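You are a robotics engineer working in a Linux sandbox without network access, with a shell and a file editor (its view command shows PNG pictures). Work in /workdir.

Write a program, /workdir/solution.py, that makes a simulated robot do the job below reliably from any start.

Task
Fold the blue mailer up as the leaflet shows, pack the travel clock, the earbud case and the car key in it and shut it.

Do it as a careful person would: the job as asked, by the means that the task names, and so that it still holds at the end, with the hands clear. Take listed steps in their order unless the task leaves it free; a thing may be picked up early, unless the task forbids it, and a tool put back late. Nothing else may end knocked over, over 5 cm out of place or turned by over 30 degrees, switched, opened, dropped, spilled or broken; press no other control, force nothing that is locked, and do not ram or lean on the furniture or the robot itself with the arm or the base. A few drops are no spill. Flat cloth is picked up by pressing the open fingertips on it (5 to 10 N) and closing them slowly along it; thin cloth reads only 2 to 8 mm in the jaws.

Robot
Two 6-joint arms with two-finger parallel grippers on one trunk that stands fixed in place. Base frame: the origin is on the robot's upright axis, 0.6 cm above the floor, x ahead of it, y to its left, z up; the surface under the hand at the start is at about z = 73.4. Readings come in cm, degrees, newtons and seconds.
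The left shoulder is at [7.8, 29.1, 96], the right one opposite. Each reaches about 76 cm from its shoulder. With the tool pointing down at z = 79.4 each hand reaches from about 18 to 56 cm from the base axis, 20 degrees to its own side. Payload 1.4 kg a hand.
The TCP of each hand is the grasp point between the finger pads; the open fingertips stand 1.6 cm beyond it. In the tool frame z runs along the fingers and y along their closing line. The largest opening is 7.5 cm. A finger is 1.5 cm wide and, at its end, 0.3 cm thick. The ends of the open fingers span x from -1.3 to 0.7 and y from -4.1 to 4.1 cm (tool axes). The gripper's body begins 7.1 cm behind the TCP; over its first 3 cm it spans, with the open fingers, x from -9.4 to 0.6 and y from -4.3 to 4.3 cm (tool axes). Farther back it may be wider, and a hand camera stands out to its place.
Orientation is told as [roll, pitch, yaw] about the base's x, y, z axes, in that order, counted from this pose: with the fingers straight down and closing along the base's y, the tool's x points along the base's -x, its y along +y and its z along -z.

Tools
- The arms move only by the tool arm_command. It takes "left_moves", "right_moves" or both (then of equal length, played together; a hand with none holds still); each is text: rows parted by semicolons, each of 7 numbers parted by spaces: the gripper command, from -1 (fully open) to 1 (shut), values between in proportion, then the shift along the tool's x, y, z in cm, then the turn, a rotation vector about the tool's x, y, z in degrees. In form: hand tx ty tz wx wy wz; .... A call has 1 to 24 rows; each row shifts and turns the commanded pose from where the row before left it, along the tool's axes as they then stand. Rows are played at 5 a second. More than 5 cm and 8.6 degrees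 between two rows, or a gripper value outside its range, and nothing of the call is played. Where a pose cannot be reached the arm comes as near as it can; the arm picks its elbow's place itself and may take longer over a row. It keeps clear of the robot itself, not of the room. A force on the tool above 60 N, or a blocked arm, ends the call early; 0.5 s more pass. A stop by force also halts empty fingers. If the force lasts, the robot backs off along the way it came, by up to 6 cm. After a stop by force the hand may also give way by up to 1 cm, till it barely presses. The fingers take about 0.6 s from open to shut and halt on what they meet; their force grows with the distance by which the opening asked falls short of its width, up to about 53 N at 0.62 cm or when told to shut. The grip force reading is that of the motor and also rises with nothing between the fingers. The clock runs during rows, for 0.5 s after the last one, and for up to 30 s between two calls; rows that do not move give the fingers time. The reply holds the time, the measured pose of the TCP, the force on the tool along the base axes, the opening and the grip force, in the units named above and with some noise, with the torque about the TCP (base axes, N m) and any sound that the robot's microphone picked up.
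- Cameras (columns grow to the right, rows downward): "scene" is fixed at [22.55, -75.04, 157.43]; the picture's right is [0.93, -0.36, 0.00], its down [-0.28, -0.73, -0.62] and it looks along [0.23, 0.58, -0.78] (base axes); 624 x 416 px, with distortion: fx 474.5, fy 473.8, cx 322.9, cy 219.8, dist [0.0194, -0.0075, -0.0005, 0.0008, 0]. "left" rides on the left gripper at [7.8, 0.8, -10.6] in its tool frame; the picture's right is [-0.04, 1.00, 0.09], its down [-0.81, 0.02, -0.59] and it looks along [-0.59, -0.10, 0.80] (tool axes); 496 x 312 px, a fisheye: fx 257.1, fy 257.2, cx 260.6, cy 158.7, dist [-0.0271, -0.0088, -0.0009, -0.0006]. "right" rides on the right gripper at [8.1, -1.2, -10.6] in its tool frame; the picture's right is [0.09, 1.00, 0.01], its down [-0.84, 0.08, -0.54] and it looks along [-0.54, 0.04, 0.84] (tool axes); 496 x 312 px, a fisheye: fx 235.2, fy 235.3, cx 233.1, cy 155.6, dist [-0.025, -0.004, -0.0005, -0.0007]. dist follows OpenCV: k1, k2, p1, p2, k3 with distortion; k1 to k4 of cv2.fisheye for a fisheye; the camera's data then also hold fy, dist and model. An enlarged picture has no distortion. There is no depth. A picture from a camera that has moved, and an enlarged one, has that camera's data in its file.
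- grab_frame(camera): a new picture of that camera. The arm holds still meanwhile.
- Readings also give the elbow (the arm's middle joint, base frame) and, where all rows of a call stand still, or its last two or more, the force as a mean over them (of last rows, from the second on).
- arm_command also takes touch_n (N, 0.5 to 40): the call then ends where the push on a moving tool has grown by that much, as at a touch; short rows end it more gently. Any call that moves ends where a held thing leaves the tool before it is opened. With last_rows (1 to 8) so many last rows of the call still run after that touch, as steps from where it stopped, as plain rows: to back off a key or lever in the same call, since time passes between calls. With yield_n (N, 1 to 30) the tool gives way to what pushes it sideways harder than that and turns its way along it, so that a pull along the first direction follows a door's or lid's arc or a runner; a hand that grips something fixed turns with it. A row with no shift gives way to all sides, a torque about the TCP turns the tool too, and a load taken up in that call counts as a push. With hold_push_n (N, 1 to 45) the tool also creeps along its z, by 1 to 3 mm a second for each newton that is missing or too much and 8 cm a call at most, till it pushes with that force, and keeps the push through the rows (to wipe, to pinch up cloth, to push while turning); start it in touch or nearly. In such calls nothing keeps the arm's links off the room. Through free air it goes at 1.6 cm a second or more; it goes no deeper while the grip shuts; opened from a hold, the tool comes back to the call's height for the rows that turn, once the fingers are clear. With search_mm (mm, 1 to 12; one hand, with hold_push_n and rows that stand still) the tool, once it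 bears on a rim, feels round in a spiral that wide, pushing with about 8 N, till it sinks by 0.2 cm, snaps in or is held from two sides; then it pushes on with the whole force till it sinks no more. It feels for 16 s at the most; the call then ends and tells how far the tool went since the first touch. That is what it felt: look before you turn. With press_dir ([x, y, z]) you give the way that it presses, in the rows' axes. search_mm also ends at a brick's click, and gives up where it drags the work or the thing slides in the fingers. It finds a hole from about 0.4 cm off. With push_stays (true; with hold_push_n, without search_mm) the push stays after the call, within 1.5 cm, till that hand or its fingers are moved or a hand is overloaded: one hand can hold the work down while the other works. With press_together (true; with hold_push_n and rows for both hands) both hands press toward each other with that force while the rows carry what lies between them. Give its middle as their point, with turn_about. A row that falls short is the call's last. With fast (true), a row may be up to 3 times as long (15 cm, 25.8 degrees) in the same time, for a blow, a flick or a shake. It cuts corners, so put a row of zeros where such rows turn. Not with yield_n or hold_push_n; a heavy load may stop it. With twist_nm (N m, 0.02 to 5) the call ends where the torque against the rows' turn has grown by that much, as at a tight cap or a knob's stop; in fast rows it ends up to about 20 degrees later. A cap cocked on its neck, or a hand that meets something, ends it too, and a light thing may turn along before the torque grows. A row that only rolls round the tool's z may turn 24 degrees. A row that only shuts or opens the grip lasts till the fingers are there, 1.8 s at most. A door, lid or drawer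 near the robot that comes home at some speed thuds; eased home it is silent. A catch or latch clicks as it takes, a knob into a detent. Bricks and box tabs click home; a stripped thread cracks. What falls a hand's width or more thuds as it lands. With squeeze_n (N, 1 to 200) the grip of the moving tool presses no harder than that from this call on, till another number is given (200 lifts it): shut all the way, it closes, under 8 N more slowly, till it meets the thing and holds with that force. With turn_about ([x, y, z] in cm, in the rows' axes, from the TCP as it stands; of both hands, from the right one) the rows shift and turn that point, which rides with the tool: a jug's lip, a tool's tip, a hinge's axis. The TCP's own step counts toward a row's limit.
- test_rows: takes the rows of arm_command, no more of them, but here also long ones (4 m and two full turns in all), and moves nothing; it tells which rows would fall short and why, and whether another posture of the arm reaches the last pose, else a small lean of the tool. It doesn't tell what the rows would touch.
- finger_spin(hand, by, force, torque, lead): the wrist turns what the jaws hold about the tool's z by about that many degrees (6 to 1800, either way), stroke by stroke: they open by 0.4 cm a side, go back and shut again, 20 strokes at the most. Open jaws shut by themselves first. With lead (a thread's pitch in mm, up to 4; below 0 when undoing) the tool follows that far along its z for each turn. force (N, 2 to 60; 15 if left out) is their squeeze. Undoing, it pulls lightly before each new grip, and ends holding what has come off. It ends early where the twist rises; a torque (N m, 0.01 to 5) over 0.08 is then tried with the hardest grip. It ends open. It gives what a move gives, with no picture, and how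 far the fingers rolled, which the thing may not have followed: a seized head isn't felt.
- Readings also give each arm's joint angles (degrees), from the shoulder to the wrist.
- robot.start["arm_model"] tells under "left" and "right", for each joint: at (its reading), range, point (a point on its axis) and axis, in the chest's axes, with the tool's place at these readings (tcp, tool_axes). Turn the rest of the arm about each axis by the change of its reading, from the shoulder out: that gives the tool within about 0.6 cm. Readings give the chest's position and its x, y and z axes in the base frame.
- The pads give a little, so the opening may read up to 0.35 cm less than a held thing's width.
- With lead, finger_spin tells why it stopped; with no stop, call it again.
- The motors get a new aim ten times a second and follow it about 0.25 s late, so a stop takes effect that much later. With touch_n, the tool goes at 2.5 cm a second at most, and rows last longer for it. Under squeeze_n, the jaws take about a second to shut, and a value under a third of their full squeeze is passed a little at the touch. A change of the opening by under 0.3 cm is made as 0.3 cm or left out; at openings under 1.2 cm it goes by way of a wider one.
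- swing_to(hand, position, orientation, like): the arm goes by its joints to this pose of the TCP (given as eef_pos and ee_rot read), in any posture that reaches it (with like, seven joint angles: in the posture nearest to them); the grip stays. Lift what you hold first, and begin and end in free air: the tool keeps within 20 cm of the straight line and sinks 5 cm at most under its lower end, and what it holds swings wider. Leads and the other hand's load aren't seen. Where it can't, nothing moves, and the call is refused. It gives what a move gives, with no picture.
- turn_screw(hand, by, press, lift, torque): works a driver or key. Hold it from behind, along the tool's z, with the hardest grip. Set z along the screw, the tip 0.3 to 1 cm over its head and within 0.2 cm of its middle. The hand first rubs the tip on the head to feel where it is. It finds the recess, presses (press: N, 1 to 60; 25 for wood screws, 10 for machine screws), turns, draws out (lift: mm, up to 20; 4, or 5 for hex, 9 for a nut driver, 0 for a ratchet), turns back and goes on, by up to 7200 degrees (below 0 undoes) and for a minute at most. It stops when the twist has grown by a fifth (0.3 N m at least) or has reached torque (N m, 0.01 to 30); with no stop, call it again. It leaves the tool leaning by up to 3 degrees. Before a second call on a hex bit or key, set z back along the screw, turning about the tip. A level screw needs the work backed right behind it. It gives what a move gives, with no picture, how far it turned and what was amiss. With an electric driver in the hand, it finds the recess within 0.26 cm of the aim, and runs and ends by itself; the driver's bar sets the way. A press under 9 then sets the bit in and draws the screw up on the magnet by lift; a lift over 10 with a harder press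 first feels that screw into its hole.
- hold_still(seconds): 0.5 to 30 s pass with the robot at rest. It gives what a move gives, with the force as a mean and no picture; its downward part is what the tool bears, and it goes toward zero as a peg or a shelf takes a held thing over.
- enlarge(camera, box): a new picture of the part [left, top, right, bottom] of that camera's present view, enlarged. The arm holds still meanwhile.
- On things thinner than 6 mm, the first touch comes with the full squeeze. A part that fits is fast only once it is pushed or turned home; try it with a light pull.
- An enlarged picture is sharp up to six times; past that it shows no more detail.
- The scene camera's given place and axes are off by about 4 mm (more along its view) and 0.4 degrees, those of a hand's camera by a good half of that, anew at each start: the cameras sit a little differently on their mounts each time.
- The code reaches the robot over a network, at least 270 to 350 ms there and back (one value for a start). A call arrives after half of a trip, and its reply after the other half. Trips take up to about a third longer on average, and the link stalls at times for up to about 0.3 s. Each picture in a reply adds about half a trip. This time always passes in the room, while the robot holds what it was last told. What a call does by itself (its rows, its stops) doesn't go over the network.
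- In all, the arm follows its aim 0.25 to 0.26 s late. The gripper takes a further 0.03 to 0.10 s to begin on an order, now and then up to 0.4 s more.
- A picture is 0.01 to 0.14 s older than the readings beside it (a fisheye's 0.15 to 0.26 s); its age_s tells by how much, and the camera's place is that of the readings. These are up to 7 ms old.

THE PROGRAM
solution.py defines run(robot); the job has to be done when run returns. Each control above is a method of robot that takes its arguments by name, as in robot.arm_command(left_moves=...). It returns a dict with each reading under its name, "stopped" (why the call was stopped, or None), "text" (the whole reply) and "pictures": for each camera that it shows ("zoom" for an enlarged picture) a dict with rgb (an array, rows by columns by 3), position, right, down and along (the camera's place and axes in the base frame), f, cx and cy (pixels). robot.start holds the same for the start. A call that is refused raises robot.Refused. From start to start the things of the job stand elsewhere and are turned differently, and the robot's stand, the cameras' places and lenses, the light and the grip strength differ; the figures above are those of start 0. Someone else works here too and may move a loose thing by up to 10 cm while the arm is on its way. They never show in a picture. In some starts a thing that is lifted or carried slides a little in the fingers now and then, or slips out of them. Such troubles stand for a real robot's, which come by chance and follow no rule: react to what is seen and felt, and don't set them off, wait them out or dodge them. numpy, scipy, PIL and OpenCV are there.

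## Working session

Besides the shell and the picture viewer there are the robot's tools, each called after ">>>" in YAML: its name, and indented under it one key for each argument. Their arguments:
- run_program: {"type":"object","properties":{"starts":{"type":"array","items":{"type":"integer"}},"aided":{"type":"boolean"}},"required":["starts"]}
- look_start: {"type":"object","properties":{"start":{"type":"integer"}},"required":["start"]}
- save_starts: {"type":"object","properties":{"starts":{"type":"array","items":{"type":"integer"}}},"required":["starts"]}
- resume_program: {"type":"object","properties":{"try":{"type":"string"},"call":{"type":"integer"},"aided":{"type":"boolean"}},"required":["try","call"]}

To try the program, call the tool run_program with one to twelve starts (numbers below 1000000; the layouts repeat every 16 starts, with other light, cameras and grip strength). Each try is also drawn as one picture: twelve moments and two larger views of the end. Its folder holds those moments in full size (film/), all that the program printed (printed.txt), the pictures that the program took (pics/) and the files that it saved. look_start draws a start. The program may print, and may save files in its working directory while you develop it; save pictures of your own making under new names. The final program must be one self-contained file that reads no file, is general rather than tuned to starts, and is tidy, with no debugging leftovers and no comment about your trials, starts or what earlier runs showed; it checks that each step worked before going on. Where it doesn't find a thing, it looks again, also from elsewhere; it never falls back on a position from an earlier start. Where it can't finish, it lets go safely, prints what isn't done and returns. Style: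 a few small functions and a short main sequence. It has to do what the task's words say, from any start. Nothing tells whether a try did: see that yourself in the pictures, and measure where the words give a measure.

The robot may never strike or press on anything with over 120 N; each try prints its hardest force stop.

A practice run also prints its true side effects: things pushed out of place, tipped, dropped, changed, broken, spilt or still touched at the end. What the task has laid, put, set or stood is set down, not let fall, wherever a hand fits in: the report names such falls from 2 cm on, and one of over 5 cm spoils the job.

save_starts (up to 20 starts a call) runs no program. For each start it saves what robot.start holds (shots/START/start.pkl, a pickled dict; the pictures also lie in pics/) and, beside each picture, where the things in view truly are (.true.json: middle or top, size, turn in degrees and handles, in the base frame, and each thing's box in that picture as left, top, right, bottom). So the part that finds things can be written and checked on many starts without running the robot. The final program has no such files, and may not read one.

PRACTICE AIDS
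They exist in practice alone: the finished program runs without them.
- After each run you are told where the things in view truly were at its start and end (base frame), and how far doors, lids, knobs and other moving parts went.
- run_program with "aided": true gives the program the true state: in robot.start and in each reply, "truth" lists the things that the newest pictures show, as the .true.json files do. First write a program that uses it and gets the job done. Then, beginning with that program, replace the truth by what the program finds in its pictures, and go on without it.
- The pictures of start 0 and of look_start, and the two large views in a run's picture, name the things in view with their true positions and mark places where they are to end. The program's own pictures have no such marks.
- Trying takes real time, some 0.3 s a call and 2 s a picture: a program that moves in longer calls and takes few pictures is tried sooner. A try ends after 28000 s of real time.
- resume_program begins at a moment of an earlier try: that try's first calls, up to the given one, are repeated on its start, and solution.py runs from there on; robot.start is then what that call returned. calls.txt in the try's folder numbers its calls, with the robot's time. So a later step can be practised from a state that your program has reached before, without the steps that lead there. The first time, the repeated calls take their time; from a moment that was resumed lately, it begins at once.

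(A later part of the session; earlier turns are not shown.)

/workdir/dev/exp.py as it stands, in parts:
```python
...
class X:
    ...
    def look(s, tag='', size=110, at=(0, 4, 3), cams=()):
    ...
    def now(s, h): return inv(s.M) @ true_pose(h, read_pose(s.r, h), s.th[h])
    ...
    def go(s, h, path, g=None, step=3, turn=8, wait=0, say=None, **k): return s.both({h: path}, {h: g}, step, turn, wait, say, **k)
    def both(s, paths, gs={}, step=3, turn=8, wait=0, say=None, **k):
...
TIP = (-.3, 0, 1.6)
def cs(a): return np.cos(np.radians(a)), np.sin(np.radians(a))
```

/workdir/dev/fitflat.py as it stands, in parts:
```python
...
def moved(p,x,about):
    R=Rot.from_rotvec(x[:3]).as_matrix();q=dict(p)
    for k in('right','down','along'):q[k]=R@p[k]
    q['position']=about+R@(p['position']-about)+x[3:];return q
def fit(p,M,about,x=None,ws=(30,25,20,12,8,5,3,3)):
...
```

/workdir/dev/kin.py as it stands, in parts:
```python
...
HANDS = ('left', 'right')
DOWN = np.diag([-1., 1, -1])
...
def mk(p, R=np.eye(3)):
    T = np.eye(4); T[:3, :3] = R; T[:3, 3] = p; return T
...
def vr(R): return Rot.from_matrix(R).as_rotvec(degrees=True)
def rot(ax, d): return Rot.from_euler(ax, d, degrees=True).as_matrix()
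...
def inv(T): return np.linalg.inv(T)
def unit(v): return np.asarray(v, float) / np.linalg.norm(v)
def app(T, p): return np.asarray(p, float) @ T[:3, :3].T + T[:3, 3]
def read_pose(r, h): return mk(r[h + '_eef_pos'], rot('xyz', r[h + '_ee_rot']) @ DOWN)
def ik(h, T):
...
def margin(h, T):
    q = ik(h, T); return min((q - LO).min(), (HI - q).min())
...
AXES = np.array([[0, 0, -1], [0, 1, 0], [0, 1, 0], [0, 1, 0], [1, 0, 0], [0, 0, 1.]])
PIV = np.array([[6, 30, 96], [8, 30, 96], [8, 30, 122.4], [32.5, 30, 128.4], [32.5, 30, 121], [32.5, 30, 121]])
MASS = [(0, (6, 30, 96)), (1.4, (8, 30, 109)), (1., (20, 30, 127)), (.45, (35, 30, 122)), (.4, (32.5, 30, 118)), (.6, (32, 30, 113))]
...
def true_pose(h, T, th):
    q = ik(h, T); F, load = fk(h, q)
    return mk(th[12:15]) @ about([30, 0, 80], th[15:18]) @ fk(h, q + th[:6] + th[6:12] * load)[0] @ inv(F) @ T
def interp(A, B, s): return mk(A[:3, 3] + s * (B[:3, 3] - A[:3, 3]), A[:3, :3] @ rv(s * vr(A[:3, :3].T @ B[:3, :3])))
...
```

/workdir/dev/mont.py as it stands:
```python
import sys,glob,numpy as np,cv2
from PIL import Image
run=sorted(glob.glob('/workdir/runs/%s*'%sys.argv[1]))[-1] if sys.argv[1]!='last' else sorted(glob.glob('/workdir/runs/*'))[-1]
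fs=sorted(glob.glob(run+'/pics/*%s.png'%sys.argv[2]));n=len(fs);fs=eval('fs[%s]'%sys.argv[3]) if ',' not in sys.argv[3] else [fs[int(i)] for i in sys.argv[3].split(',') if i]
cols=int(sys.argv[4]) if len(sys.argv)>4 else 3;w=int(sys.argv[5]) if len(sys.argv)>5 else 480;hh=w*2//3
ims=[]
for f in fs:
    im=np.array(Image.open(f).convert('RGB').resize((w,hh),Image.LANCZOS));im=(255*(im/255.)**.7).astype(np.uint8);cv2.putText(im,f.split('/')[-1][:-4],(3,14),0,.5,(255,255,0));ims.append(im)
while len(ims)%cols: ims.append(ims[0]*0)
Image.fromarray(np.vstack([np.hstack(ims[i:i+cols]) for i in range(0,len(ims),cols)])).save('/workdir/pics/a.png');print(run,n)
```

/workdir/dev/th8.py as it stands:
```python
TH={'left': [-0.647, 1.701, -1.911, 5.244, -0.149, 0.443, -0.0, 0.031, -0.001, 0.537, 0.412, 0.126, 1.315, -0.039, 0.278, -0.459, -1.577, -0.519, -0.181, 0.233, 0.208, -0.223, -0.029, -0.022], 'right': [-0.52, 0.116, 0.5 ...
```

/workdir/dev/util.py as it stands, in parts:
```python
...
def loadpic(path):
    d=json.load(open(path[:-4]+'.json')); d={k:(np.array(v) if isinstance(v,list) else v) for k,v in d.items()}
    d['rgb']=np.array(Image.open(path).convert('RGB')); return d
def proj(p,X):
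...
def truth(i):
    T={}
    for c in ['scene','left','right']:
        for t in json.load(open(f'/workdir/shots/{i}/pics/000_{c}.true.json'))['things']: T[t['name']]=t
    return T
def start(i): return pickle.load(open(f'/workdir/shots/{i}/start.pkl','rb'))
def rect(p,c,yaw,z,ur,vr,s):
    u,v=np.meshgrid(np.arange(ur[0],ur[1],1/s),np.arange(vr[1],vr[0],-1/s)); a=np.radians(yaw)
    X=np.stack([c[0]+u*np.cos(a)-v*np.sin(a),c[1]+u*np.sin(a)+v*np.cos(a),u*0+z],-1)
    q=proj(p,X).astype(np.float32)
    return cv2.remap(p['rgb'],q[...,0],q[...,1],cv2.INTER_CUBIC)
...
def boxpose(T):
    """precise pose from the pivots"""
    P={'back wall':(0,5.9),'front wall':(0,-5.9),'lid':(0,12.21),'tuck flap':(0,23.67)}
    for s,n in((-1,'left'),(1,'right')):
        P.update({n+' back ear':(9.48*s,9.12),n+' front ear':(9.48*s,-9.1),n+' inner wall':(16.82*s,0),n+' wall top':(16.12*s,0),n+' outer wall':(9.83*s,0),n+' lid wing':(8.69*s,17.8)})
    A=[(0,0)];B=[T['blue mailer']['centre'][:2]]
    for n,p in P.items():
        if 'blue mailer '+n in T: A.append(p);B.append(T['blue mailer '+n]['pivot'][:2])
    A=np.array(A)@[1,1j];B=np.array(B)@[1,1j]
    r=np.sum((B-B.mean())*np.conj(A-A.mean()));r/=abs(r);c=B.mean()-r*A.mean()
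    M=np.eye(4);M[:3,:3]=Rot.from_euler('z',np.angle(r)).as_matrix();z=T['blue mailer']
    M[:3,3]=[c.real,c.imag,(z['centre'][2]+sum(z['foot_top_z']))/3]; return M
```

View /workdir/pics/a.png

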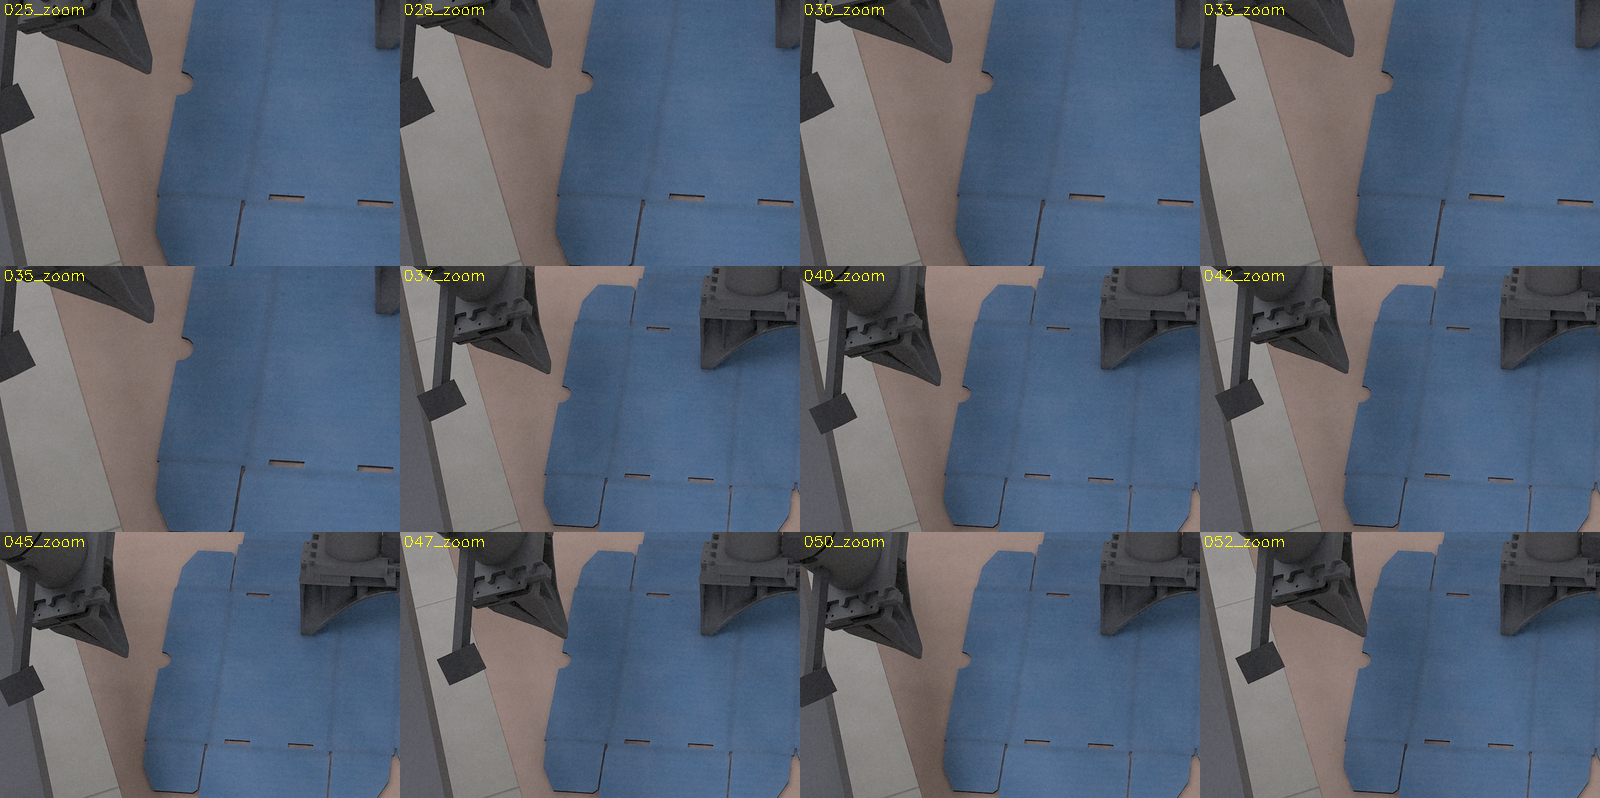

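```bash
cd /workdir && cat > dev/e1.py <<'E'
def row(A, B, g):
    D = inv(A) @ B; return ' '.join('%.4f' % v for v in [g, *D[:3, 3], *vr(D[:3, :3])])
def run(robot):
    x = X(robot); x.look('start'); t = x.tool
    rng = np.random.default_rng(1); log = []
    def rand(h, p, sp, toward=0):
        s = 1 if h == 'left' else -1
        while True:
            T = mk(np.array(p) + rng.uniform(-1, 1, 3) * sp, rot('xy', [-s * rng.uniform(-15, 70), rng.uniform(-55, 25)]) @ rot('z', rng.uniform(-180, 180)) @ DOWN)
            if margin(h, T) > 8 and min(margin(h, interp(x.cmd[h], T, k)) for k in (.2, .4, .6, .8)) > 3: return T
    while len(log) < 800:
        if len(log) % 5 == 0:
            A = x.cmd['left']; B = rand('right', [40, -15, 80], [5, 15, 6]); d = unit([-1, 0, rng.uniform(-.3, .3)]) * 1.2
        else:
            A = rand('left', [40, 0, 84], [8, 6, 6]); B = rand('right', A[:3, 3] + [0, -20, 0], [10, 3, 5]); d = np.array([0, 1., 0])
        Bs = [mk(d * k) @ B for k in range(24)]
        if margin('right', Bs[12]) < 3: continue
        r = robot.test_rows(left_moves='; '.join([row(x.cmd['left'], A, -1)] + ['-1 0 0 0 0 0 0'] * 23), right_moves='; '.join(row(a, b, -1) for a, b in zip([x.cmd['right']] + Bs, Bs)))
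        log.append((A, B, d, r['text'], x.g['left']))
        if len(log) == 300: x.both({h: x.now(h) for h in HANDS}, {h: 1 for h in HANDS}, wait=4)
    pickle.dump(log, open('col.pkl', 'wb'))
    hold = lambda z: t([-6, 0, z], [.6, 0, -1], [0, -1, 0], TIP)
    x.go('left', [hold(15), hold(2), hold(-1.8)], g=1, wait=2, say='hover')
    x.look('arm', 100, (-14, 0, 22))
    hook = lambda u, z: t([u, 0, z], [-.7, 0, -1], [0, -1, 0], TIP)
    x.go('right', [hook(25, 15), hook(25, 2)], g=1, say='hover')
    for z in (.3, 0, -.2): x.go('right', hook(24, z), wait=2, say='z%.1f' % z)
    for v in (23, 22.5, 22): x.go('right', hook(v, -.1), wait=2, say='u%.1f' % v)
    x.look('pushed', 50, (20, 0, 0), ['right'])
    for a in (3, 6, 10, 20):
        c, s = cs(a); x.go('right', hook(9.8 + 12.2 * c, 12.2 * s), step=.3, say='a%d' % a); x.look(a, 70, (15, 0, 3))
    for a in (45, 60, 90):
        x.go('right', [hook(9.8 + 11 * cs(b)[0], 11 * cs(b)[1]) for b in range(15, a + 1, 5)], say='a%d' % a); x.look(a, 70, (15, 0, 3))
        x.go('right', [hook(9.8 + 11 * cs(b)[0], 11 * cs(b)[1]) for b in range(a, 4, -5)]); x.look('released', 70, (15, 0, 3))
E
cat dev/kin.py dev/th8.py dev/exp.py dev/e1.py > solution.py; python3 dev/mock.py 8
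```

```text
dry ok 834
```

>>> run_program:
  starts: [8]
  aided: true

```text
start 8: the program ran to its end; ended at 302 s after 834 calls; force stops 0; side effects: lp box is still touched; picture: runs/009_start8/film.png
truly, at the start (base frame, cm): blue mailer middle [40.1, 9.6, 73.5], turned -112.0 degrees; travel clock middle [52.6, 41.3, 74.2], turned -87.0 degrees; blue mailer inside top [40.5, 9.4, 73.7], turned -112.0 degrees; earbud case middle [25.8, 42.6, 74.5], turned -94.0 degrees; car key middle [44.0, -30.2, 74.2], turned -148.0 degrees; blue mailer left front ear middle [36.5, 24.2, 73.5], turned to -0.0 degrees (shut 90.0, open 0.0); blue mailer left wall top middle [46.4, 24.8, 73.5], turned to 0.0 degrees (shut 90.0, open 0.0); blue mailer left inner wall middle [47.7, 28.0, 73.5], turned to 0.0 degrees (shut 90.0, open 0.0); blue mailer left outer wall middle [45.1, 21.6, 73.5], turned to -0.0 degrees (shut 90.0, open 0.0); blue mailer front wall middle [31.8, 13.0, 73.5], turned to 0.0 degrees (shut 90.0, open 0.0); blue mailer left back ear middle [53.0, 17.4, 73.5], turned to 0.0 degrees (shut 90.0, open 0.0); blue mailer right inner wall middle [32.6, -8.9, 73.5], turned to 0.0 degrees (shut 90.0, open 0.0); blue mailer right front ear middle [27.3, 1.7, 73.5], turned to -0.0 degrees (shut 90.0, open 0.0); blue mailer back wall middle [48.5, 6.1, 73.5], turned to -0.0 degrees (shut 90.0, open 0.0); blue mailer right wall top middle [33.9, -5.7, 73.5], turned to 0.0 degrees (shut 90.0, open 0.0); blue mailer right outer wall middle [35.2, -2.5, 73.5], turned to -0.0 degrees (shut 90.0, open 0.0)
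truly, at the end (base frame, cm): blue mailer middle [40.1, 9.5, 73.5], turned -112.0 degrees; travel clock middle [52.6, 41.3, 74.2], turned -87.0 degrees; blue mailer inside top [40.4, 9.3, 73.7], turned -112.0 degrees; earbud case middle [25.8, 42.6, 74.5], turned -94.0 degrees; car key middle [44.0, -30.2, 74.2], turned -148.0 degrees; blue mailer right inner wall middle [32.5, -8.9, 73.5], turned to -0.0 degrees (shut 90.0, open 0.0); blue mailer right wall top middle [33.8, -5.8, 73.5], turned to -0.0 degrees (shut 90.0, open 0.0); blue mailer left outer wall middle [45.0, 21.5, 73.5], turned to 0.0 degrees (shut 90.0, open 0.0); blue mailer right outer wall middle [35.1, -2.5, 73.5], turned to -0.0 degrees (shut 90.0, open 0.0); blue mailer left wall top middle [46.3, 24.7, 73.5], turned to -0.0 degrees (shut 90.0, open 0.0); blue mailer left front ear middle [36.4, 24.1, 73.5], turned to 0.0 degrees (shut 90.0, open 0.0); blue mailer left back ear middle [52.9, 17.3, 73.5], turned to 0.0 degrees (shut 90.0, open 0.0); blue mailer front wall middle [31.7, 12.9, 73.5], turned to 0.0 degrees (shut 90.0, open 0.0); blue mailer back wall middle [48.5, 6.1, 73.5], turned to 0.0 degrees (shut 90.0, open 0.0); blue mailer left inner wall middle [47.6, 27.9, 73.5], turned to -0.0 degrees (shut 90.0, open 0.0); blue mailer right front ear middle [27.2, 1.7, 73.5], turned to -0.0 degrees (shut 90.0, open 0.0)
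truly, parts that move: blue mailer left front ear turns from 90 (shut) to 0 (open) degrees: -0 at the start, -0 to -0 on the way, 0 at the end; blue mailer left wall top turns from 90 (shut) to 0 (open) degrees: 0 at the start, 0 to 0 on the way, -0 at the end; blue mailer left inner wall turns from 90 (shut) to 0 (open) degrees: 0 at the start, 0 to 0 on the way, -0 at the end; blue mailer left outer wall turns from 90 (shut) to 0 (open) degrees: -0 at the start, -0 to -0 on the way, 0 at the end; blue mailer front wall turns from 90 (shut) to 0 (open) degrees: 0 at the start, 0 to 0 on the way, 0 at the end; blue mailer left back ear turns from 90 (shut) to 0 (open) degrees: 0 at the start, 0 to 0 on the way, 0 at the end; blue mailer right inner wall turns from 90 (shut) to 0 (open) degrees: 0 at the start, 0 to 0 on the way, -0 at the end; blue mailer right front ear turns from 90 (shut) to 0 (open) degrees: -0 at the start, -0 to -0 on the way, -0 at the end
LOOK start [40.14  9.58] 73.5 -112.4 tilt 0 
   hover l tip [-5.86 -0.03 -0.16] lag [-0.09 -0.08  1.6  -1.29  0.56  0.79] F [4.1, 6.4, 21.9] gap 0.0
LOOK arm [40.14  9.58] 73.5 -112.4 tilt 0 
   hover r tip [25.25  0.04  2.11] lag [-0.07 -0.25  0.13 -0.25  0.34 -0.1 ] F [-0.1, 0.2, 1.4] gap 0.0
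   z0.3 r tip [24.24 -0.14  0.34] lag [-0.22 -0.18  0.04  0.11  0.01  0.22] F [-0.7, -0.3, 1.0] gap 0.0
   z0.0 r tip [24.16 -0.06  0.04] lag [-0.11 -0.13  0.04  0.1   0.02  0.22] F [-0.9, -0.2, 1.2] gap 0.0
   z-0.2 r tip [24.15 -0.09 -0.15] lag [-0.14 -0.11  0.05  0.1   0.02  0.22] F [-0.1, 0.4, 0.7] gap 0.0
   u23.0 r tip [23.98 -0.25 -0.23] lag [-0.61 -0.82 -0.07 -1.08  1.15  0.4 ] F [-4.6, -25.0, 27.5] gap 0.0
   u22.5 r tip [23.92 -0.32 -0.25] lag [-0.85 -1.19 -0.06 -1.91  1.53  0.53] F [-5.6, -30.8, 35.6] gap 0.0
   u22.0 r tip [23.99 -0.51 -0.53] lag [-1.23 -1.63 -0.28 -3.42  2.63  0.71] F [-7.1, -36.2, 42.6] gap 0.0
LOOK pushed [40.1   9.54] 73.5 -112.2 tilt 0 
   a3 r tip [23.86 -0.31 -0.18] lag [-1.02 -1.59 -0.67 -4.08  1.78  0.43] F [-3.6, -24.8, 24.0] gap 0.0
LOOK 3 [40.1   9.52] 73.5 -112.1 tilt 0 
   a6 r tip [22.25 -0.25  1.09] lag [-0.35 -0.2  -0.16 -0.75  0.4  -0.01] F [0.6, 0.0, -1.3] gap 0.0
LOOK 6 [40.1   9.52] 73.5 -112.1 tilt 0 
   a10 r tip [21.83  0.06  1.92] lag [ 0.04 -0.03 -0.2  -0.38 -0.29 -0.22] F [0.1, -0.1, -0.6] gap 0.0
LOOK 10 [40.1   9.52] 73.5 -112.1 tilt 0 
   a20 r tip [21.12 -0.01  3.95] lag [ 0.04  0.14 -0.23 -0.   -0.22 -0.01] F [0.4, 0.2, -0.4] gap 0.0
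LOOK 20 [40.1   9.52] 73.5 -112.1 tilt 0 
   a45 r tip [17.48 -0.08  7.68] lag [-0.02  0.12 -0.1   0.29  0.13  0.37] F [-0.2, -1.8, -1.1] gap 0.0
LOOK 45 [40.1   9.52] 73.5 -112.1 tilt 0 
LOOK released [40.08  9.52] 73.5 -112.2 tilt 0 
   a60 r tip [15.26 -0.15  9.35] lag [-0.12  0.09 -0.18  0.27 -0.04  0.16] F [1.8, 0.5, -1.1] gap 0.0
LOOK 60 [40.08  9.52] 73.5 -112.2 tilt 0 
LOOK released [40.08  9.5 ] 73.5 -112.1 tilt 0 
   a90 r tip [ 9.98 -0.11 10.94] lag [-0.17 -0.14 -0.07  0.25 -0.16  0.44] F [-1.8, -1.5, -0.2] gap 0.0
LOOK 90 [40.08  9.5 ] 73.5 -112.1 tilt 0 
LOOK released [40.06  9.5 ] 73.5 -112.2 tilt 0
```

```bash
cd /workdir && python3 - <<'E'
import pickle,re,collections
L=pickle.load(open('runs/009_start8/col.pkl','rb'))
c=collections.Counter(re.sub(r'[\d.,]+ ?','',l[3])[:230] for l in L)
for k,v in c.most_common(8): print(v,k)
print(L[1][3]);print(L[2][3])
E
python3 dev/mont.py last zoom 0,1 2 624
```

```text
304 every row is in reach
261 right hand would fall short: row (row : the arm would meet the other arm; short by cm and degrees; another posture of the arm reaches the last pose)
129 right hand would fall short: row (row : the arm would meet the robot's body; short by cm and degrees; no clear posture reaches the last pose from here)
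23 right hand would fall short: row (row : joint at its end (is at the shoulder); short by cm and degrees; no clear posture reaches the last pose from here; it does with the tool turned by [-] degrees about the base axes)
13 right hand would fall short: row (row : the arm would meet the robot's body; short by cm and degrees; no clear posture reaches the last pose from here; it does with the tool turned by [-] degrees about the base axes)
9 right hand would fall short: row (row : the arm would meet the other arm; short by cm and degrees; no clear posture reaches the last pose from here; it does with the tool turned by [--] degrees about the base axes)
8 right hand would fall short: row (row : the arm would meet the other arm; short by cm and degrees; no clear posture reaches the last pose from here; it does with the tool turned by [-] degrees about the base axes)
7 right hand would fall short: row (row : the arm would meet the robot's body; short by cm and degrees; no clear posture reaches the last pose from here; it does with the tool turned by [--] degrees about the base axes)
every row is in reach
right hand would fall short: row 17, 18, 19, 20, 21, 22, 23, 24 (row 17: the arm would meet the other arm; short by 0.5 cm and 0.0 degrees; another posture of the arm reaches the last pose)
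/workdir/runs/009_start8 12
```

View /workdir/pics/a.png

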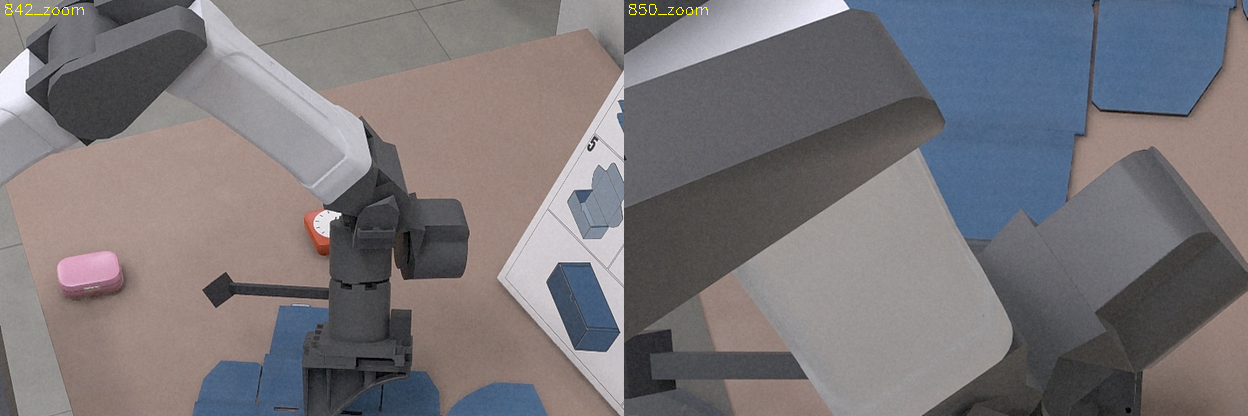

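```bash
cd /workdir && cat > /tmp/t.py <<'E'
import sys; sys.path.insert(0,'dev')
from fitflat import *
from kin import *
from th8 import TH
G=pickle.load(open('runs/005_start8/grip.pkl','rb'));M=boxpose(truth(8))
x=fit(loadpic('runs/003_start8/pics/001_zoom.png'),M,M[:3,3])[0]
ims=[]
for k,ax in ((1,0),(2,1),(3,1)):
    g=G[k];T=true_pose('left',read_pose(g,'left'),np.array(TH['left']));p=moved(g['pictures']['zoom'],x,M[:3,3])
    print(app(inv(T),p['position']))
    s=30;W=11 if ax==0 else 7;a,b=np.meshgrid(np.arange(-W,W,1/s),np.arange(-16,3,1/s));P=np.zeros(a.shape+(3,));P[...,ax]=a;P[...,2]=b
    q=proj(p,app(T,P)).astype(np.float32);im=cv2.remap(p['rgb'],q[...,0],q[...,1],cv2.INTER_CUBIC);im=(255*(im/255.)**.55).astype(np.uint8)
    for u in range(-W,W):
        for v in range(-16,3): cv2.circle(im,((u+W)*s,(v+16)*s),1 if u%5 or v%5 else 3,(255,255,0) if u or v else (255,0,0),-1)
    ims.append(im)
Image.fromarray(np.hstack(ims)).save('pics/a.png')
E
python3 /tmp/t.py
```

```text
[ 10.17705608 -79.47700889  -4.22337788]
[-79.94006457 -11.01636707  -4.94398483]
[-79.99167642 -10.46245245  -5.36074161]
```

View /workdir/pics/a.png

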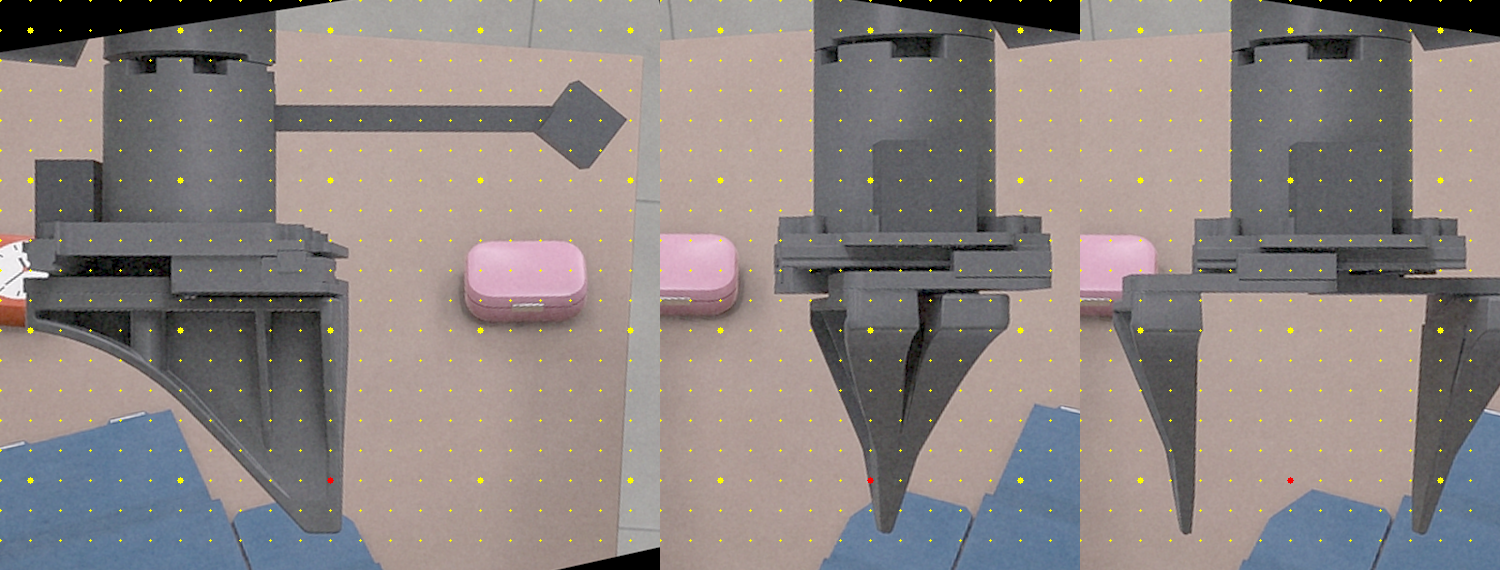

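```bash
cd /workdir && cat > dev/model.py <<'E'
"""my own MuJoCo model of the cell (metres); geometry measured from pictures"""
import numpy as np, mujoco
from kin import *
def f(v): return ' '.join('%.6g'%x for x in np.ravel(v))
def m(v): return f(np.array(v,float)/100)
# panels: name,parent,pivot(u,v),axis,polygon
def panels():
    P=[('base',None,(0,0),None,[(-9.83,-5.9),(9.83,-5.9),(9.83,5.9),(-9.83,5.9)]),
    ('F','base',(0,-5.9),(-1,0,0),[(-9.61,-12.19),(9.61,-12.19),(9.61,-5.9),(-9.61,-5.9)]),
    ('B','base',(0,5.9),(1,0,0),[(-9.61,5.9),(9.61,5.9),(9.61,12.21),(-9.61,12.21)]),
    ('lid','B',(0,12.21),(1,0,0),[(-8.79,12.21),(8.79,12.21),(8.79,23.67),(-8.79,23.67)]),
    ('flap','lid',(0,23.67),(1,0,0),[(-8.26,23.67),(8.26,23.67),(8.26,27.3),(7.97,28.35),(7.1,29.18),(6.05,29.43),(-6.05,29.43),(-7.1,29.18),(-7.97,28.35),(-8.26,27.3)])]
    ear=np.array([(9.48,6.24),(14.6,6.24),(15.03,6.66),(15.03,10.44),(12.5,11.84),(9.48,12.0)])
    for s,n in((-1,'l'),(1,'r')):
        S=np.array([s,1]);a=(0,-s,0)
        P+=[(n+'fe','F',(9.48*s,-9.1),a,ear*[s,-1]),(n+'be','B',(9.48*s,9.1),a,ear*S),
        (n+'o','base',(9.83*s,0),a,S*[(9.83,-6.06),(16.12,-6.06),(16.12,6.06),(9.83,6.06)]),
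        (n+'t',n+'o',(16.12*s,0),a,S*[(16.12,-5.66),(16.82,-5.66),(16.82,5.66),(16.12,5.66)]),
        (n+'i',n+'t',(16.82*s,0),a,S*[(16.82,-5.63),(22.93,-5.32),(22.93,5.32),(16.82,5.63)]),
        (n+'w','lid',(8.69*s,17.8),a,S*[(8.69,12.54),(9.6,12.67),(10.6,13.08),(11.7,13.95),(13,15.45),(14.14,17.38),(14.14,21.15),(8.69,23.03)])]
    return P
PAN=panels()
FING=[[(x,y,z) for z,x0,x1,t in sec for x in(x0,x1) for y in(0,t)] for sec in(
 ((1.6,-.85,.35,.25),(0,-2.3,.4,.6),(-2,-4.2,.45,1.1)),((-2,-4.2,.45,1.1),(-3.8,-6.2,.5,2.)),((-3.8,-6.2,.5,2.),(-5.1,-9.4,.55,2.7),(-6.6,-9.4,.55,2.7)))]
TCP0=np.array([28.11,30,104.37])
def arm(h,meshes,mu=1.2):
    s=1 if h=='left' else -1;Y=np.array([1,s,1.]);n=h[0];x=''
    tl=lambda p:(TCP0+np.array(p)*[-1,1,-1])*Y
    cyl=lambda nm,a,b,r,t='cylinder':f'<geom name="{n}_{nm}" class="{n}" type="{t}" fromto="{m(np.array(a)*Y)} {m(np.array(b)*Y)}" size="{r/100}"/>'
    box=lambda nm,c,sz,e='':f'<geom name="{n}_{nm}" class="{n}" type="box" pos="{m(c)}" size="{m(sz)}" {e}/>'
    G=['',cyl('upper',(8,30,96),(8,30,122.4),3.3,'capsule'),cyl('fore',(12,30,128.4),(32.5,30,128.4),3.2,'capsule')+cyl('elbow',(8,25.5,122.4),(8,34.5,122.4),3.8),
       cyl('j4',(32.5,26.7,128.4),(32.5,33.3,128.4),3.1)+cyl('j5',(36,30,121),(42.3,30,121),3.1),cyl('j6',(32.5,30,124),(32.5,30,118.5),2.9),
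       cyl('motor',(32.5,30,118.5),(32.5,30,112.8),2.85)+box('plate',tl((-4.4,0,-7.6)),(5,4.3,1))+box('knob',tl((-8.5,0,-9.6)),(1.1,1.6,1.1))
       +box('boom',tl((3,.5,-12)),(4.5,.4,.4))+box('cam',tl((8.4,1,-11.7)),(1.1,1.1,1.1),'euler="0 -36 0"')]
    for j in range(6):
        a=AXES[j]*([1,1,1] if s>0 else [-1,1,-1]);mm,c=MASS[j]
        x+=f'<body name="{n}{j}" gravcomp="1"><inertial pos="{m(np.array(c)*Y)}" mass="{max(mm,.1)}" diaginertia="0.001 0.001 0.001"/><joint name="{n}{j}" pos="{m(PIV[j]*Y)}" axis="{f(a)}" armature="{.03 if j<3 else .005}" damping="{5 if j<3 else 1.5}" frictionloss="{.3 if j<3 else .1}"/>'+G[j]
    x+=f'<site name="{h}" pos="{m(TCP0*Y)}" xyaxes="-1 0 0 0 1 0"/>'
    for k in(1,-1):
        x+=f'<body name="{n}f{k}" gravcomp="1"><inertial pos="{m(tl((-2,0,-3)))}" mass=".05" diaginertia="1e-4 1e-4 1e-4"/><joint name="{n}f{k}" type="slide" axis="0 {k} 0" range="0 .0375" armature=".5" damping="60"/>'
        for i,V in enumerate(FING):
            meshes.append(f'<mesh name="{n}f{k}{i}" vertex="{m(TCP0*Y+np.array(V)*[-1,k,-1])}"/>');x+=f'<geom name="{n}_fing{"+" if k>0 else "-"}{i}" class="{n}" type="mesh" mesh="{n}f{k}{i}" friction="{mu} .005 .0001"/>'
        x+='</body>'
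    return x+'</body>'*6
def build(zt=74.,mu=1.2,mucard=.45,mutable=.5,dens=180,dt=.001):
    meshes=[]
    def body(nm):
        _,par,pv,ax,poly=[p for p in PAN if p[0]==nm][0];poly=np.array(poly,float)
        meshes.append(f'<mesh name="p{nm}" vertex="{m([(u,v,z) for u,v in poly for z in(-.148,.148)])}"/>')
        x=f'<body name="{nm}">'+(f'<joint name="{nm}" pos="{m([*pv,0])}" axis="{f(ax)}" armature="2e-6" damping="1e-3" stiffness=".05" range="-90 170"/>' if par else '<freejoint name="box"/>')
        x+=f'<geom name="{nm}" class="card" type="mesh" mesh="p{nm}"/>'
        return x+''.join(body(p[0]) for p in PAN if p[1]==nm)+'</body>'
    w=arm('left',meshes,mu)+arm('right',meshes,mu)+body('base')
    return mujoco.MjModel.from_xml_string(f'''<mujoco><option timestep="{dt}" integrator="implicitfast" cone="elliptic" impratio="10"><flag multiccd="enable"/></option>
<default><geom solref=".004 1" solimp=".95 .99 .001"/><default class="l"><geom contype="2" conaffinity="1" friction=".5" rgba=".35 .3 .3 1"/></default><default class="r"><geom contype="4" conaffinity="1" friction=".5" rgba=".3 .35 .3 1"/></default>
<default class="card"><geom density="{dens}" friction="{mucard}" rgba=".25 .45 .8 1"/></default></default><asset>{"".join(meshes)}</asset>
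<worldbody><geom name="table" type="box" pos="{m([55,0,zt-2])}" size="{m([35,70,2])}" friction="{mutable}" rgba=".75 .6 .45 1"/><geom name="chest" type="box" pos="{m([3,0,86])}" size="{m([10,40,3])}" contype="0" conaffinity="0" rgba=".2 .2 .2 1"/>{w}</worldbody>
<equality><joint joint1="lf1" joint2="lf-1" solref=".004 1"/><joint joint1="rf1" joint2="rf-1" solref=".004 1"/></equality></mujoco>''')
def setarm(mo,d,h,T,gap=0):
    for j,q in enumerate(ik(h,T)): d.joint(h[0]+str(j)).qpos=np.radians(q)
    for k in('f1','f-1'): d.joint(h[0]+k).qpos=gap/200
def geoms(mo,pre): return [i for i in range(mo.ngeom) if mo.geom(i).name.startswith(pre)]
def mindist(mo,d,A,B,mx=.08):
    best=(mx*100,'','')
    for a in A:
        for b in B:
            if np.linalg.norm(d.geom_xpos[a]-d.geom_xpos[b])-mo.geom_rbound[a]-mo.geom_rbound[b]<best[0]/100:
                v=100*mujoco.mj_geomDistance(mo,d,a,b,mx,None)
                if v<best[0]: best=(v,mo.geom(a).name,mo.geom(b).name)
    return best
E
cat > /tmp/t.py <<'E'
import sys,re,collections; sys.path.insert(0,'dev')
from model import *
mo=build();d=mujoco.MjData(mo);Lg=geoms(mo,'l_');Rg=geoms(mo,'r_');C=[mo.geom('chest').id]
L=pickle.load(open('runs/009_start8/col.pkl','rb'));D=collections.defaultdict(list);ok=collections.defaultdict(list)
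for A,B,dd,t,g in L:
    k=re.match(r"right hand would fall short: [row\d, ]+\(row (\d+): the arm would meet the (other|robot)[^;]*; short by ([\d.]+) cm",t)
    if k and int(k[1])>1 and 'left' not in t: s=int(k[1])-1-float(k[3])/np.linalg.norm(dd)
    elif t.startswith('every'): s=23
    else: continue
    setarm(mo,d,'left',A,7.5*(g<0));setarm(mo,d,'right',mk(dd*s)@B,7.5*(g<0));mujoco.mj_kinematics(mo,d)
    v=mindist(mo,d,Rg[1:],C,.2) if dd[0]<0 else mindist(mo,d,Lg,Rg,.2)
    if k and (k[2]=='robot')!=(dd[0]<0): continue
    (D if k else ok)[tuple(sorted(x[2:6] for x in v[1:]))].append(round(v[0],1))
for k,v in sorted(D.items()): print(k,len(v),np.percentile(v,[0,25,50,75,100]).round(1),'ok',sorted(ok[k])[:3])
E
python3 /tmp/t.py
```

```text
('', '') 304 [20. 20. 20. 20. 20.] ok [20.0, 20.0, 20.0]
('boom', 'est') 1 [0. 0. 0. 0. 0.] ok [0.0]
('cam', 'est') 13 [ 0.   6.4  9.3 10.5 12.2] ok []
('elbo', 'elbo') 2 [19.5 19.5 19.6 19.6 19.6] ok [16.3, 16.9, 19.9]
('est', 'fing') 5 [10.1 14.5 15.6 15.9 16.4] ok []
('est', 'fore') 86 [ 1.7 10.4 14.  16.6 19.7] ok [0.9, 1.8, 4.1]
('est', 'j4') 21 [ 7.5 10.2 13.3 16.4 19.5] ok [13.4]
('est', 'plat') 3 [0.  0.  0.  2.6 5.3] ok []
```

```bash
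cd /workdir && sed -i 's/for j,q in enumerate(ik(h,T)): d.joint/for j,q in enumerate(ik(h,T)-REST): d.joint/' dev/model.py && python3 /tmp/t.py
```

```text
('boom', 'est') 8 [0. 0. 0. 0. 0.] ok []
('boom', 'fing') 2 [-1.8 -1.8 -1.7 -1.6 -1.6] ok [-2.3, -2.1, -1.8]
('boom', 'plat') 6 [-3.3 -2.5 -1.9 -1.4  0. ] ok [-2.7, -2.4, -2.3]
('cam', 'est') 64 [-3.  -0.6  1.9  3.6  5.4] ok []
('cam', 'fing') 2 [-2.  -1.7 -1.5 -1.2 -0.9] ok [-2.4, -1.8, -1.7]
('cam', 'j5') 12 [-0.6 -0.   0.2  0.3  0.7] ok []
('cam', 'moto') 6 [-3.9 -1.6 -1.4 -1.2 -0.5] ok [-3.1, -2.5]
('cam', 'plat') 10 [-2.2 -1.9 -1.6 -0.8 -0.3] ok [-2.5, -2.4, -2.4]
('est', 'fing') 34 [-1.6  0.   0.   3.1  4.7] ok [-0.8, -0.7, -0.3]
('est', 'j4') 1 [2.1 2.1 2.1 2.1 2.1] ok []
('est', 'j6') 5 [0.5 1.5 1.9 2.6 3.1] ok []
('est', 'knob') 6 [0. 0. 0. 0. 0.] ok []
('est', 'plat') 32 [0.  0.  2.  2.8 3.8] ok []
('fing', 'fing') 38 [-3.2 -2.7 -2.1 -1.4  0. ] ok [-3.1, -3.0, -2.9]
('fing', 'j5') 10 [-0.3 -0.3 -0.2 -0.   0.6] ok []
('fing', 'moto') 8 [-3.8 -3.3 -2.5 -2.  -0.4] ok [-3.5, -3.5, -2.6]
('fing', 'plat') 103 [-5.3 -3.6 -2.6 -1.4  0. ] ok [-5.4, -4.7, -4.6]
('j4', 'j5') 5 [0.3 0.3 0.7 0.7 1.1] ok [0.1, 1.1]
('j5', 'j5') 22 [-1.3 -0.5 -0.4 -0.3  0.3] ok []
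('j5', 'j6') 7 [-0.4 -0.4 -0.2 -0.2  0.4] ok []
('j5', 'knob') 6 [-0.3 -0.3 -0.2  0.1  0.3] ok []
('j5', 'moto') 1 [-0.2 -0.2 -0.2 -0.2 -0.2] ok []
('j5', 'plat') 8 [-0.5 -0.5 -0.4 -0.2  0. ] ok [1.3]
('moto', 'plat') 1 [-0.3 -0.3 -0.3 -0.3 -0.3] ok []
('plat', 'plat') 38 [-6.4 -3.6 -3.  -1.8  0. ] ok [-4.5, -4.1, -4.0]
```

```bash
cd /workdir && cat > /tmp/t.py <<'E'
import sys,re,collections; sys.path.insert(0,'dev')
from util import *
from scipy.optimize import least_squares
# front right corner of the chest plate (top, bottom) seen in starts 2, 12, 10, 7
for obs in ({2:(205,337),12:(206,332),10:(337,294),7:(217,330)},{2:(209,357),12:(208,352),10:(337,315),7:(220,352)}):
    P={i:start(i)['pictures']['scene'] for i in obs}
    r=least_squares(lambda x:np.concatenate([proj(P[i],x)-o for i,o in obs.items()]),[15,-40,88]);print(r.x.round(1),np.abs(r.fun).max().round(1))
ims=[]
for i in range(16):
    S=start(i);T=truth(i);z=T['blue mailer']['foot_top_z'][0]
    im=rect(S['pictures']['scene'],[0,0],-90,z,(-75,75),(0,100),2.6)
    for x in range(0,101,10):
        for y in range(-70,71,10): cv2.circle(im,(int((75-y)*2.6),int((100-x)*2.6)),1 if y and x%50 else 2,(255,255,0),-1)
    cv2.putText(im,str(i),(3,14),0,.5,(255,0,0),2);ims.append(im)
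Image.fromarray(np.vstack([np.hstack(ims[i:i+4]) for i in range(0,16,4)])).save('pics/a.png')
E
python3 /tmp/t.py
```

```text
[ 17.  -41.1  82.6] 9.1
[ 16.7 -41.9  77.9] 8.4
```

View /workdir/pics/a.png

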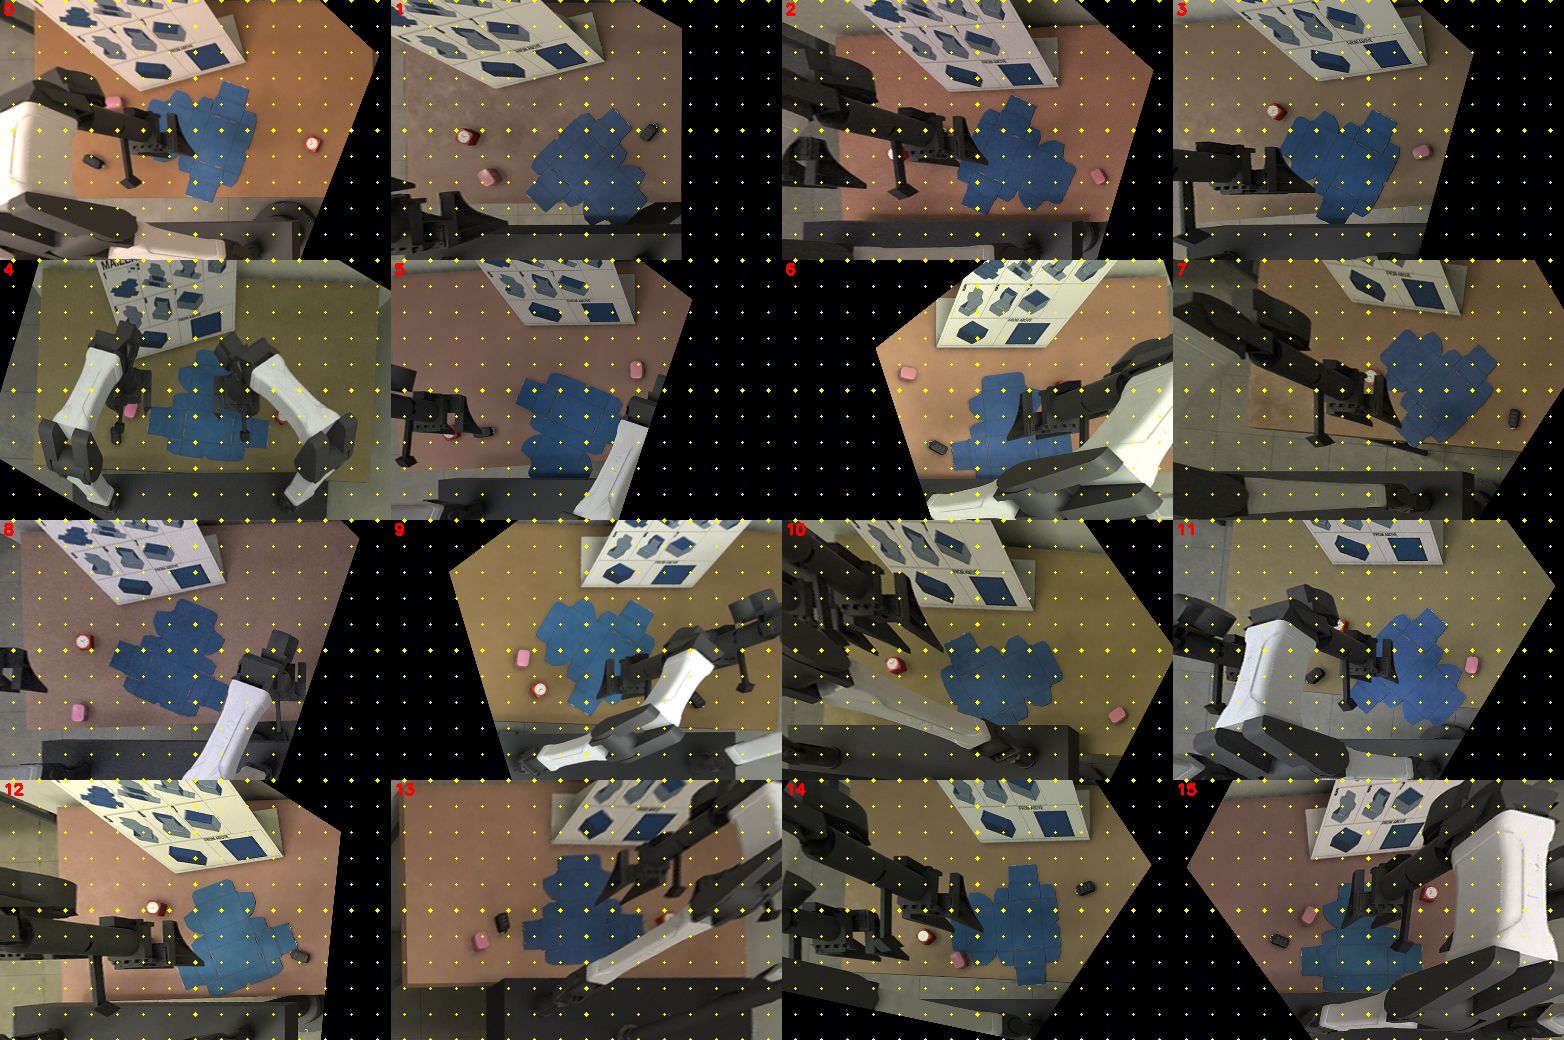

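```bash
cd /workdir && sed -i 's/pos="{m(\[3,0,86\])}" size="{m(\[10,40,3\])}"/pos="{m([3,0,82])}" size="{m([13.5,41,3])}"/' dev/model.py && cat > dev/e1.py <<'E'
def run(robot):
    x = X(robot); x.look('start'); t = x.tool
    hold = lambda z: t([-7, -2, z], [.6, 0, -1], [0, -1, 0], TIP)
    x.go('left', [hold(15), hold(2), hold(-1.8)], g=1, wait=2)
    hook = lambda v, z, k=.15: t([7, v, z], [0, k, -1], [1, 0, 0], (-.3, 3.75, 1.6))
    x.go('right', [hook(-13, 15), hook(-13, 1), hook(-13, -.6)], g=-1, wait=2, say='touch')
    z0 = app(x.now('right'), (-.3, 3.75, 1.6))[2]; print(z0)
    for v in (-13, -12.2, -11.7, -11.2): x.go('right', hook(v, z0 + .08), wait=2, say='v%.1f' % v)
    x.look('pushed', 50, (4, -10, 0), ['right'])
    for a in (5, 10, 20, 30, 45, 60):
        c, s = cs(a); x.go('right', hook(-5.9 - 6.3 * c + 1, 6.3 * s - .1), step=.3, say='a%d' % a); x.look(a, 50, (4, -10, 0), ['right'] * (a in (10, 45)))
    x.go('right', [hook(-13, 5), hook(-13, 1)]);  x.look('released', 70, (0, -8, 0))
    for a in (60, 75, 90, 110, 130):
        P = lambda b: hook(-5.9 - 5 * cs(b)[0] - .15, 5 * cs(b)[1] - .15, np.tan(np.radians(np.clip(95 - b, 5, 30))))
        x.go('right', [P(b) for b in range(15, a + 1, 5)], say='a%d' % a); x.look(a, 70, (0, -8, 0))
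        x.go('right', [P(b) for b in range(a, 14, -5)]); x.look('released', 70, (0, -8, 0))
    robot.hold_still(seconds=20); x.look('later', 70, (0, -8, 0))
E
cat dev/kin.py dev/th8.py dev/exp.py dev/e1.py > solution.py; python3 dev/mock.py 8
```

```text
dry ok 48
```

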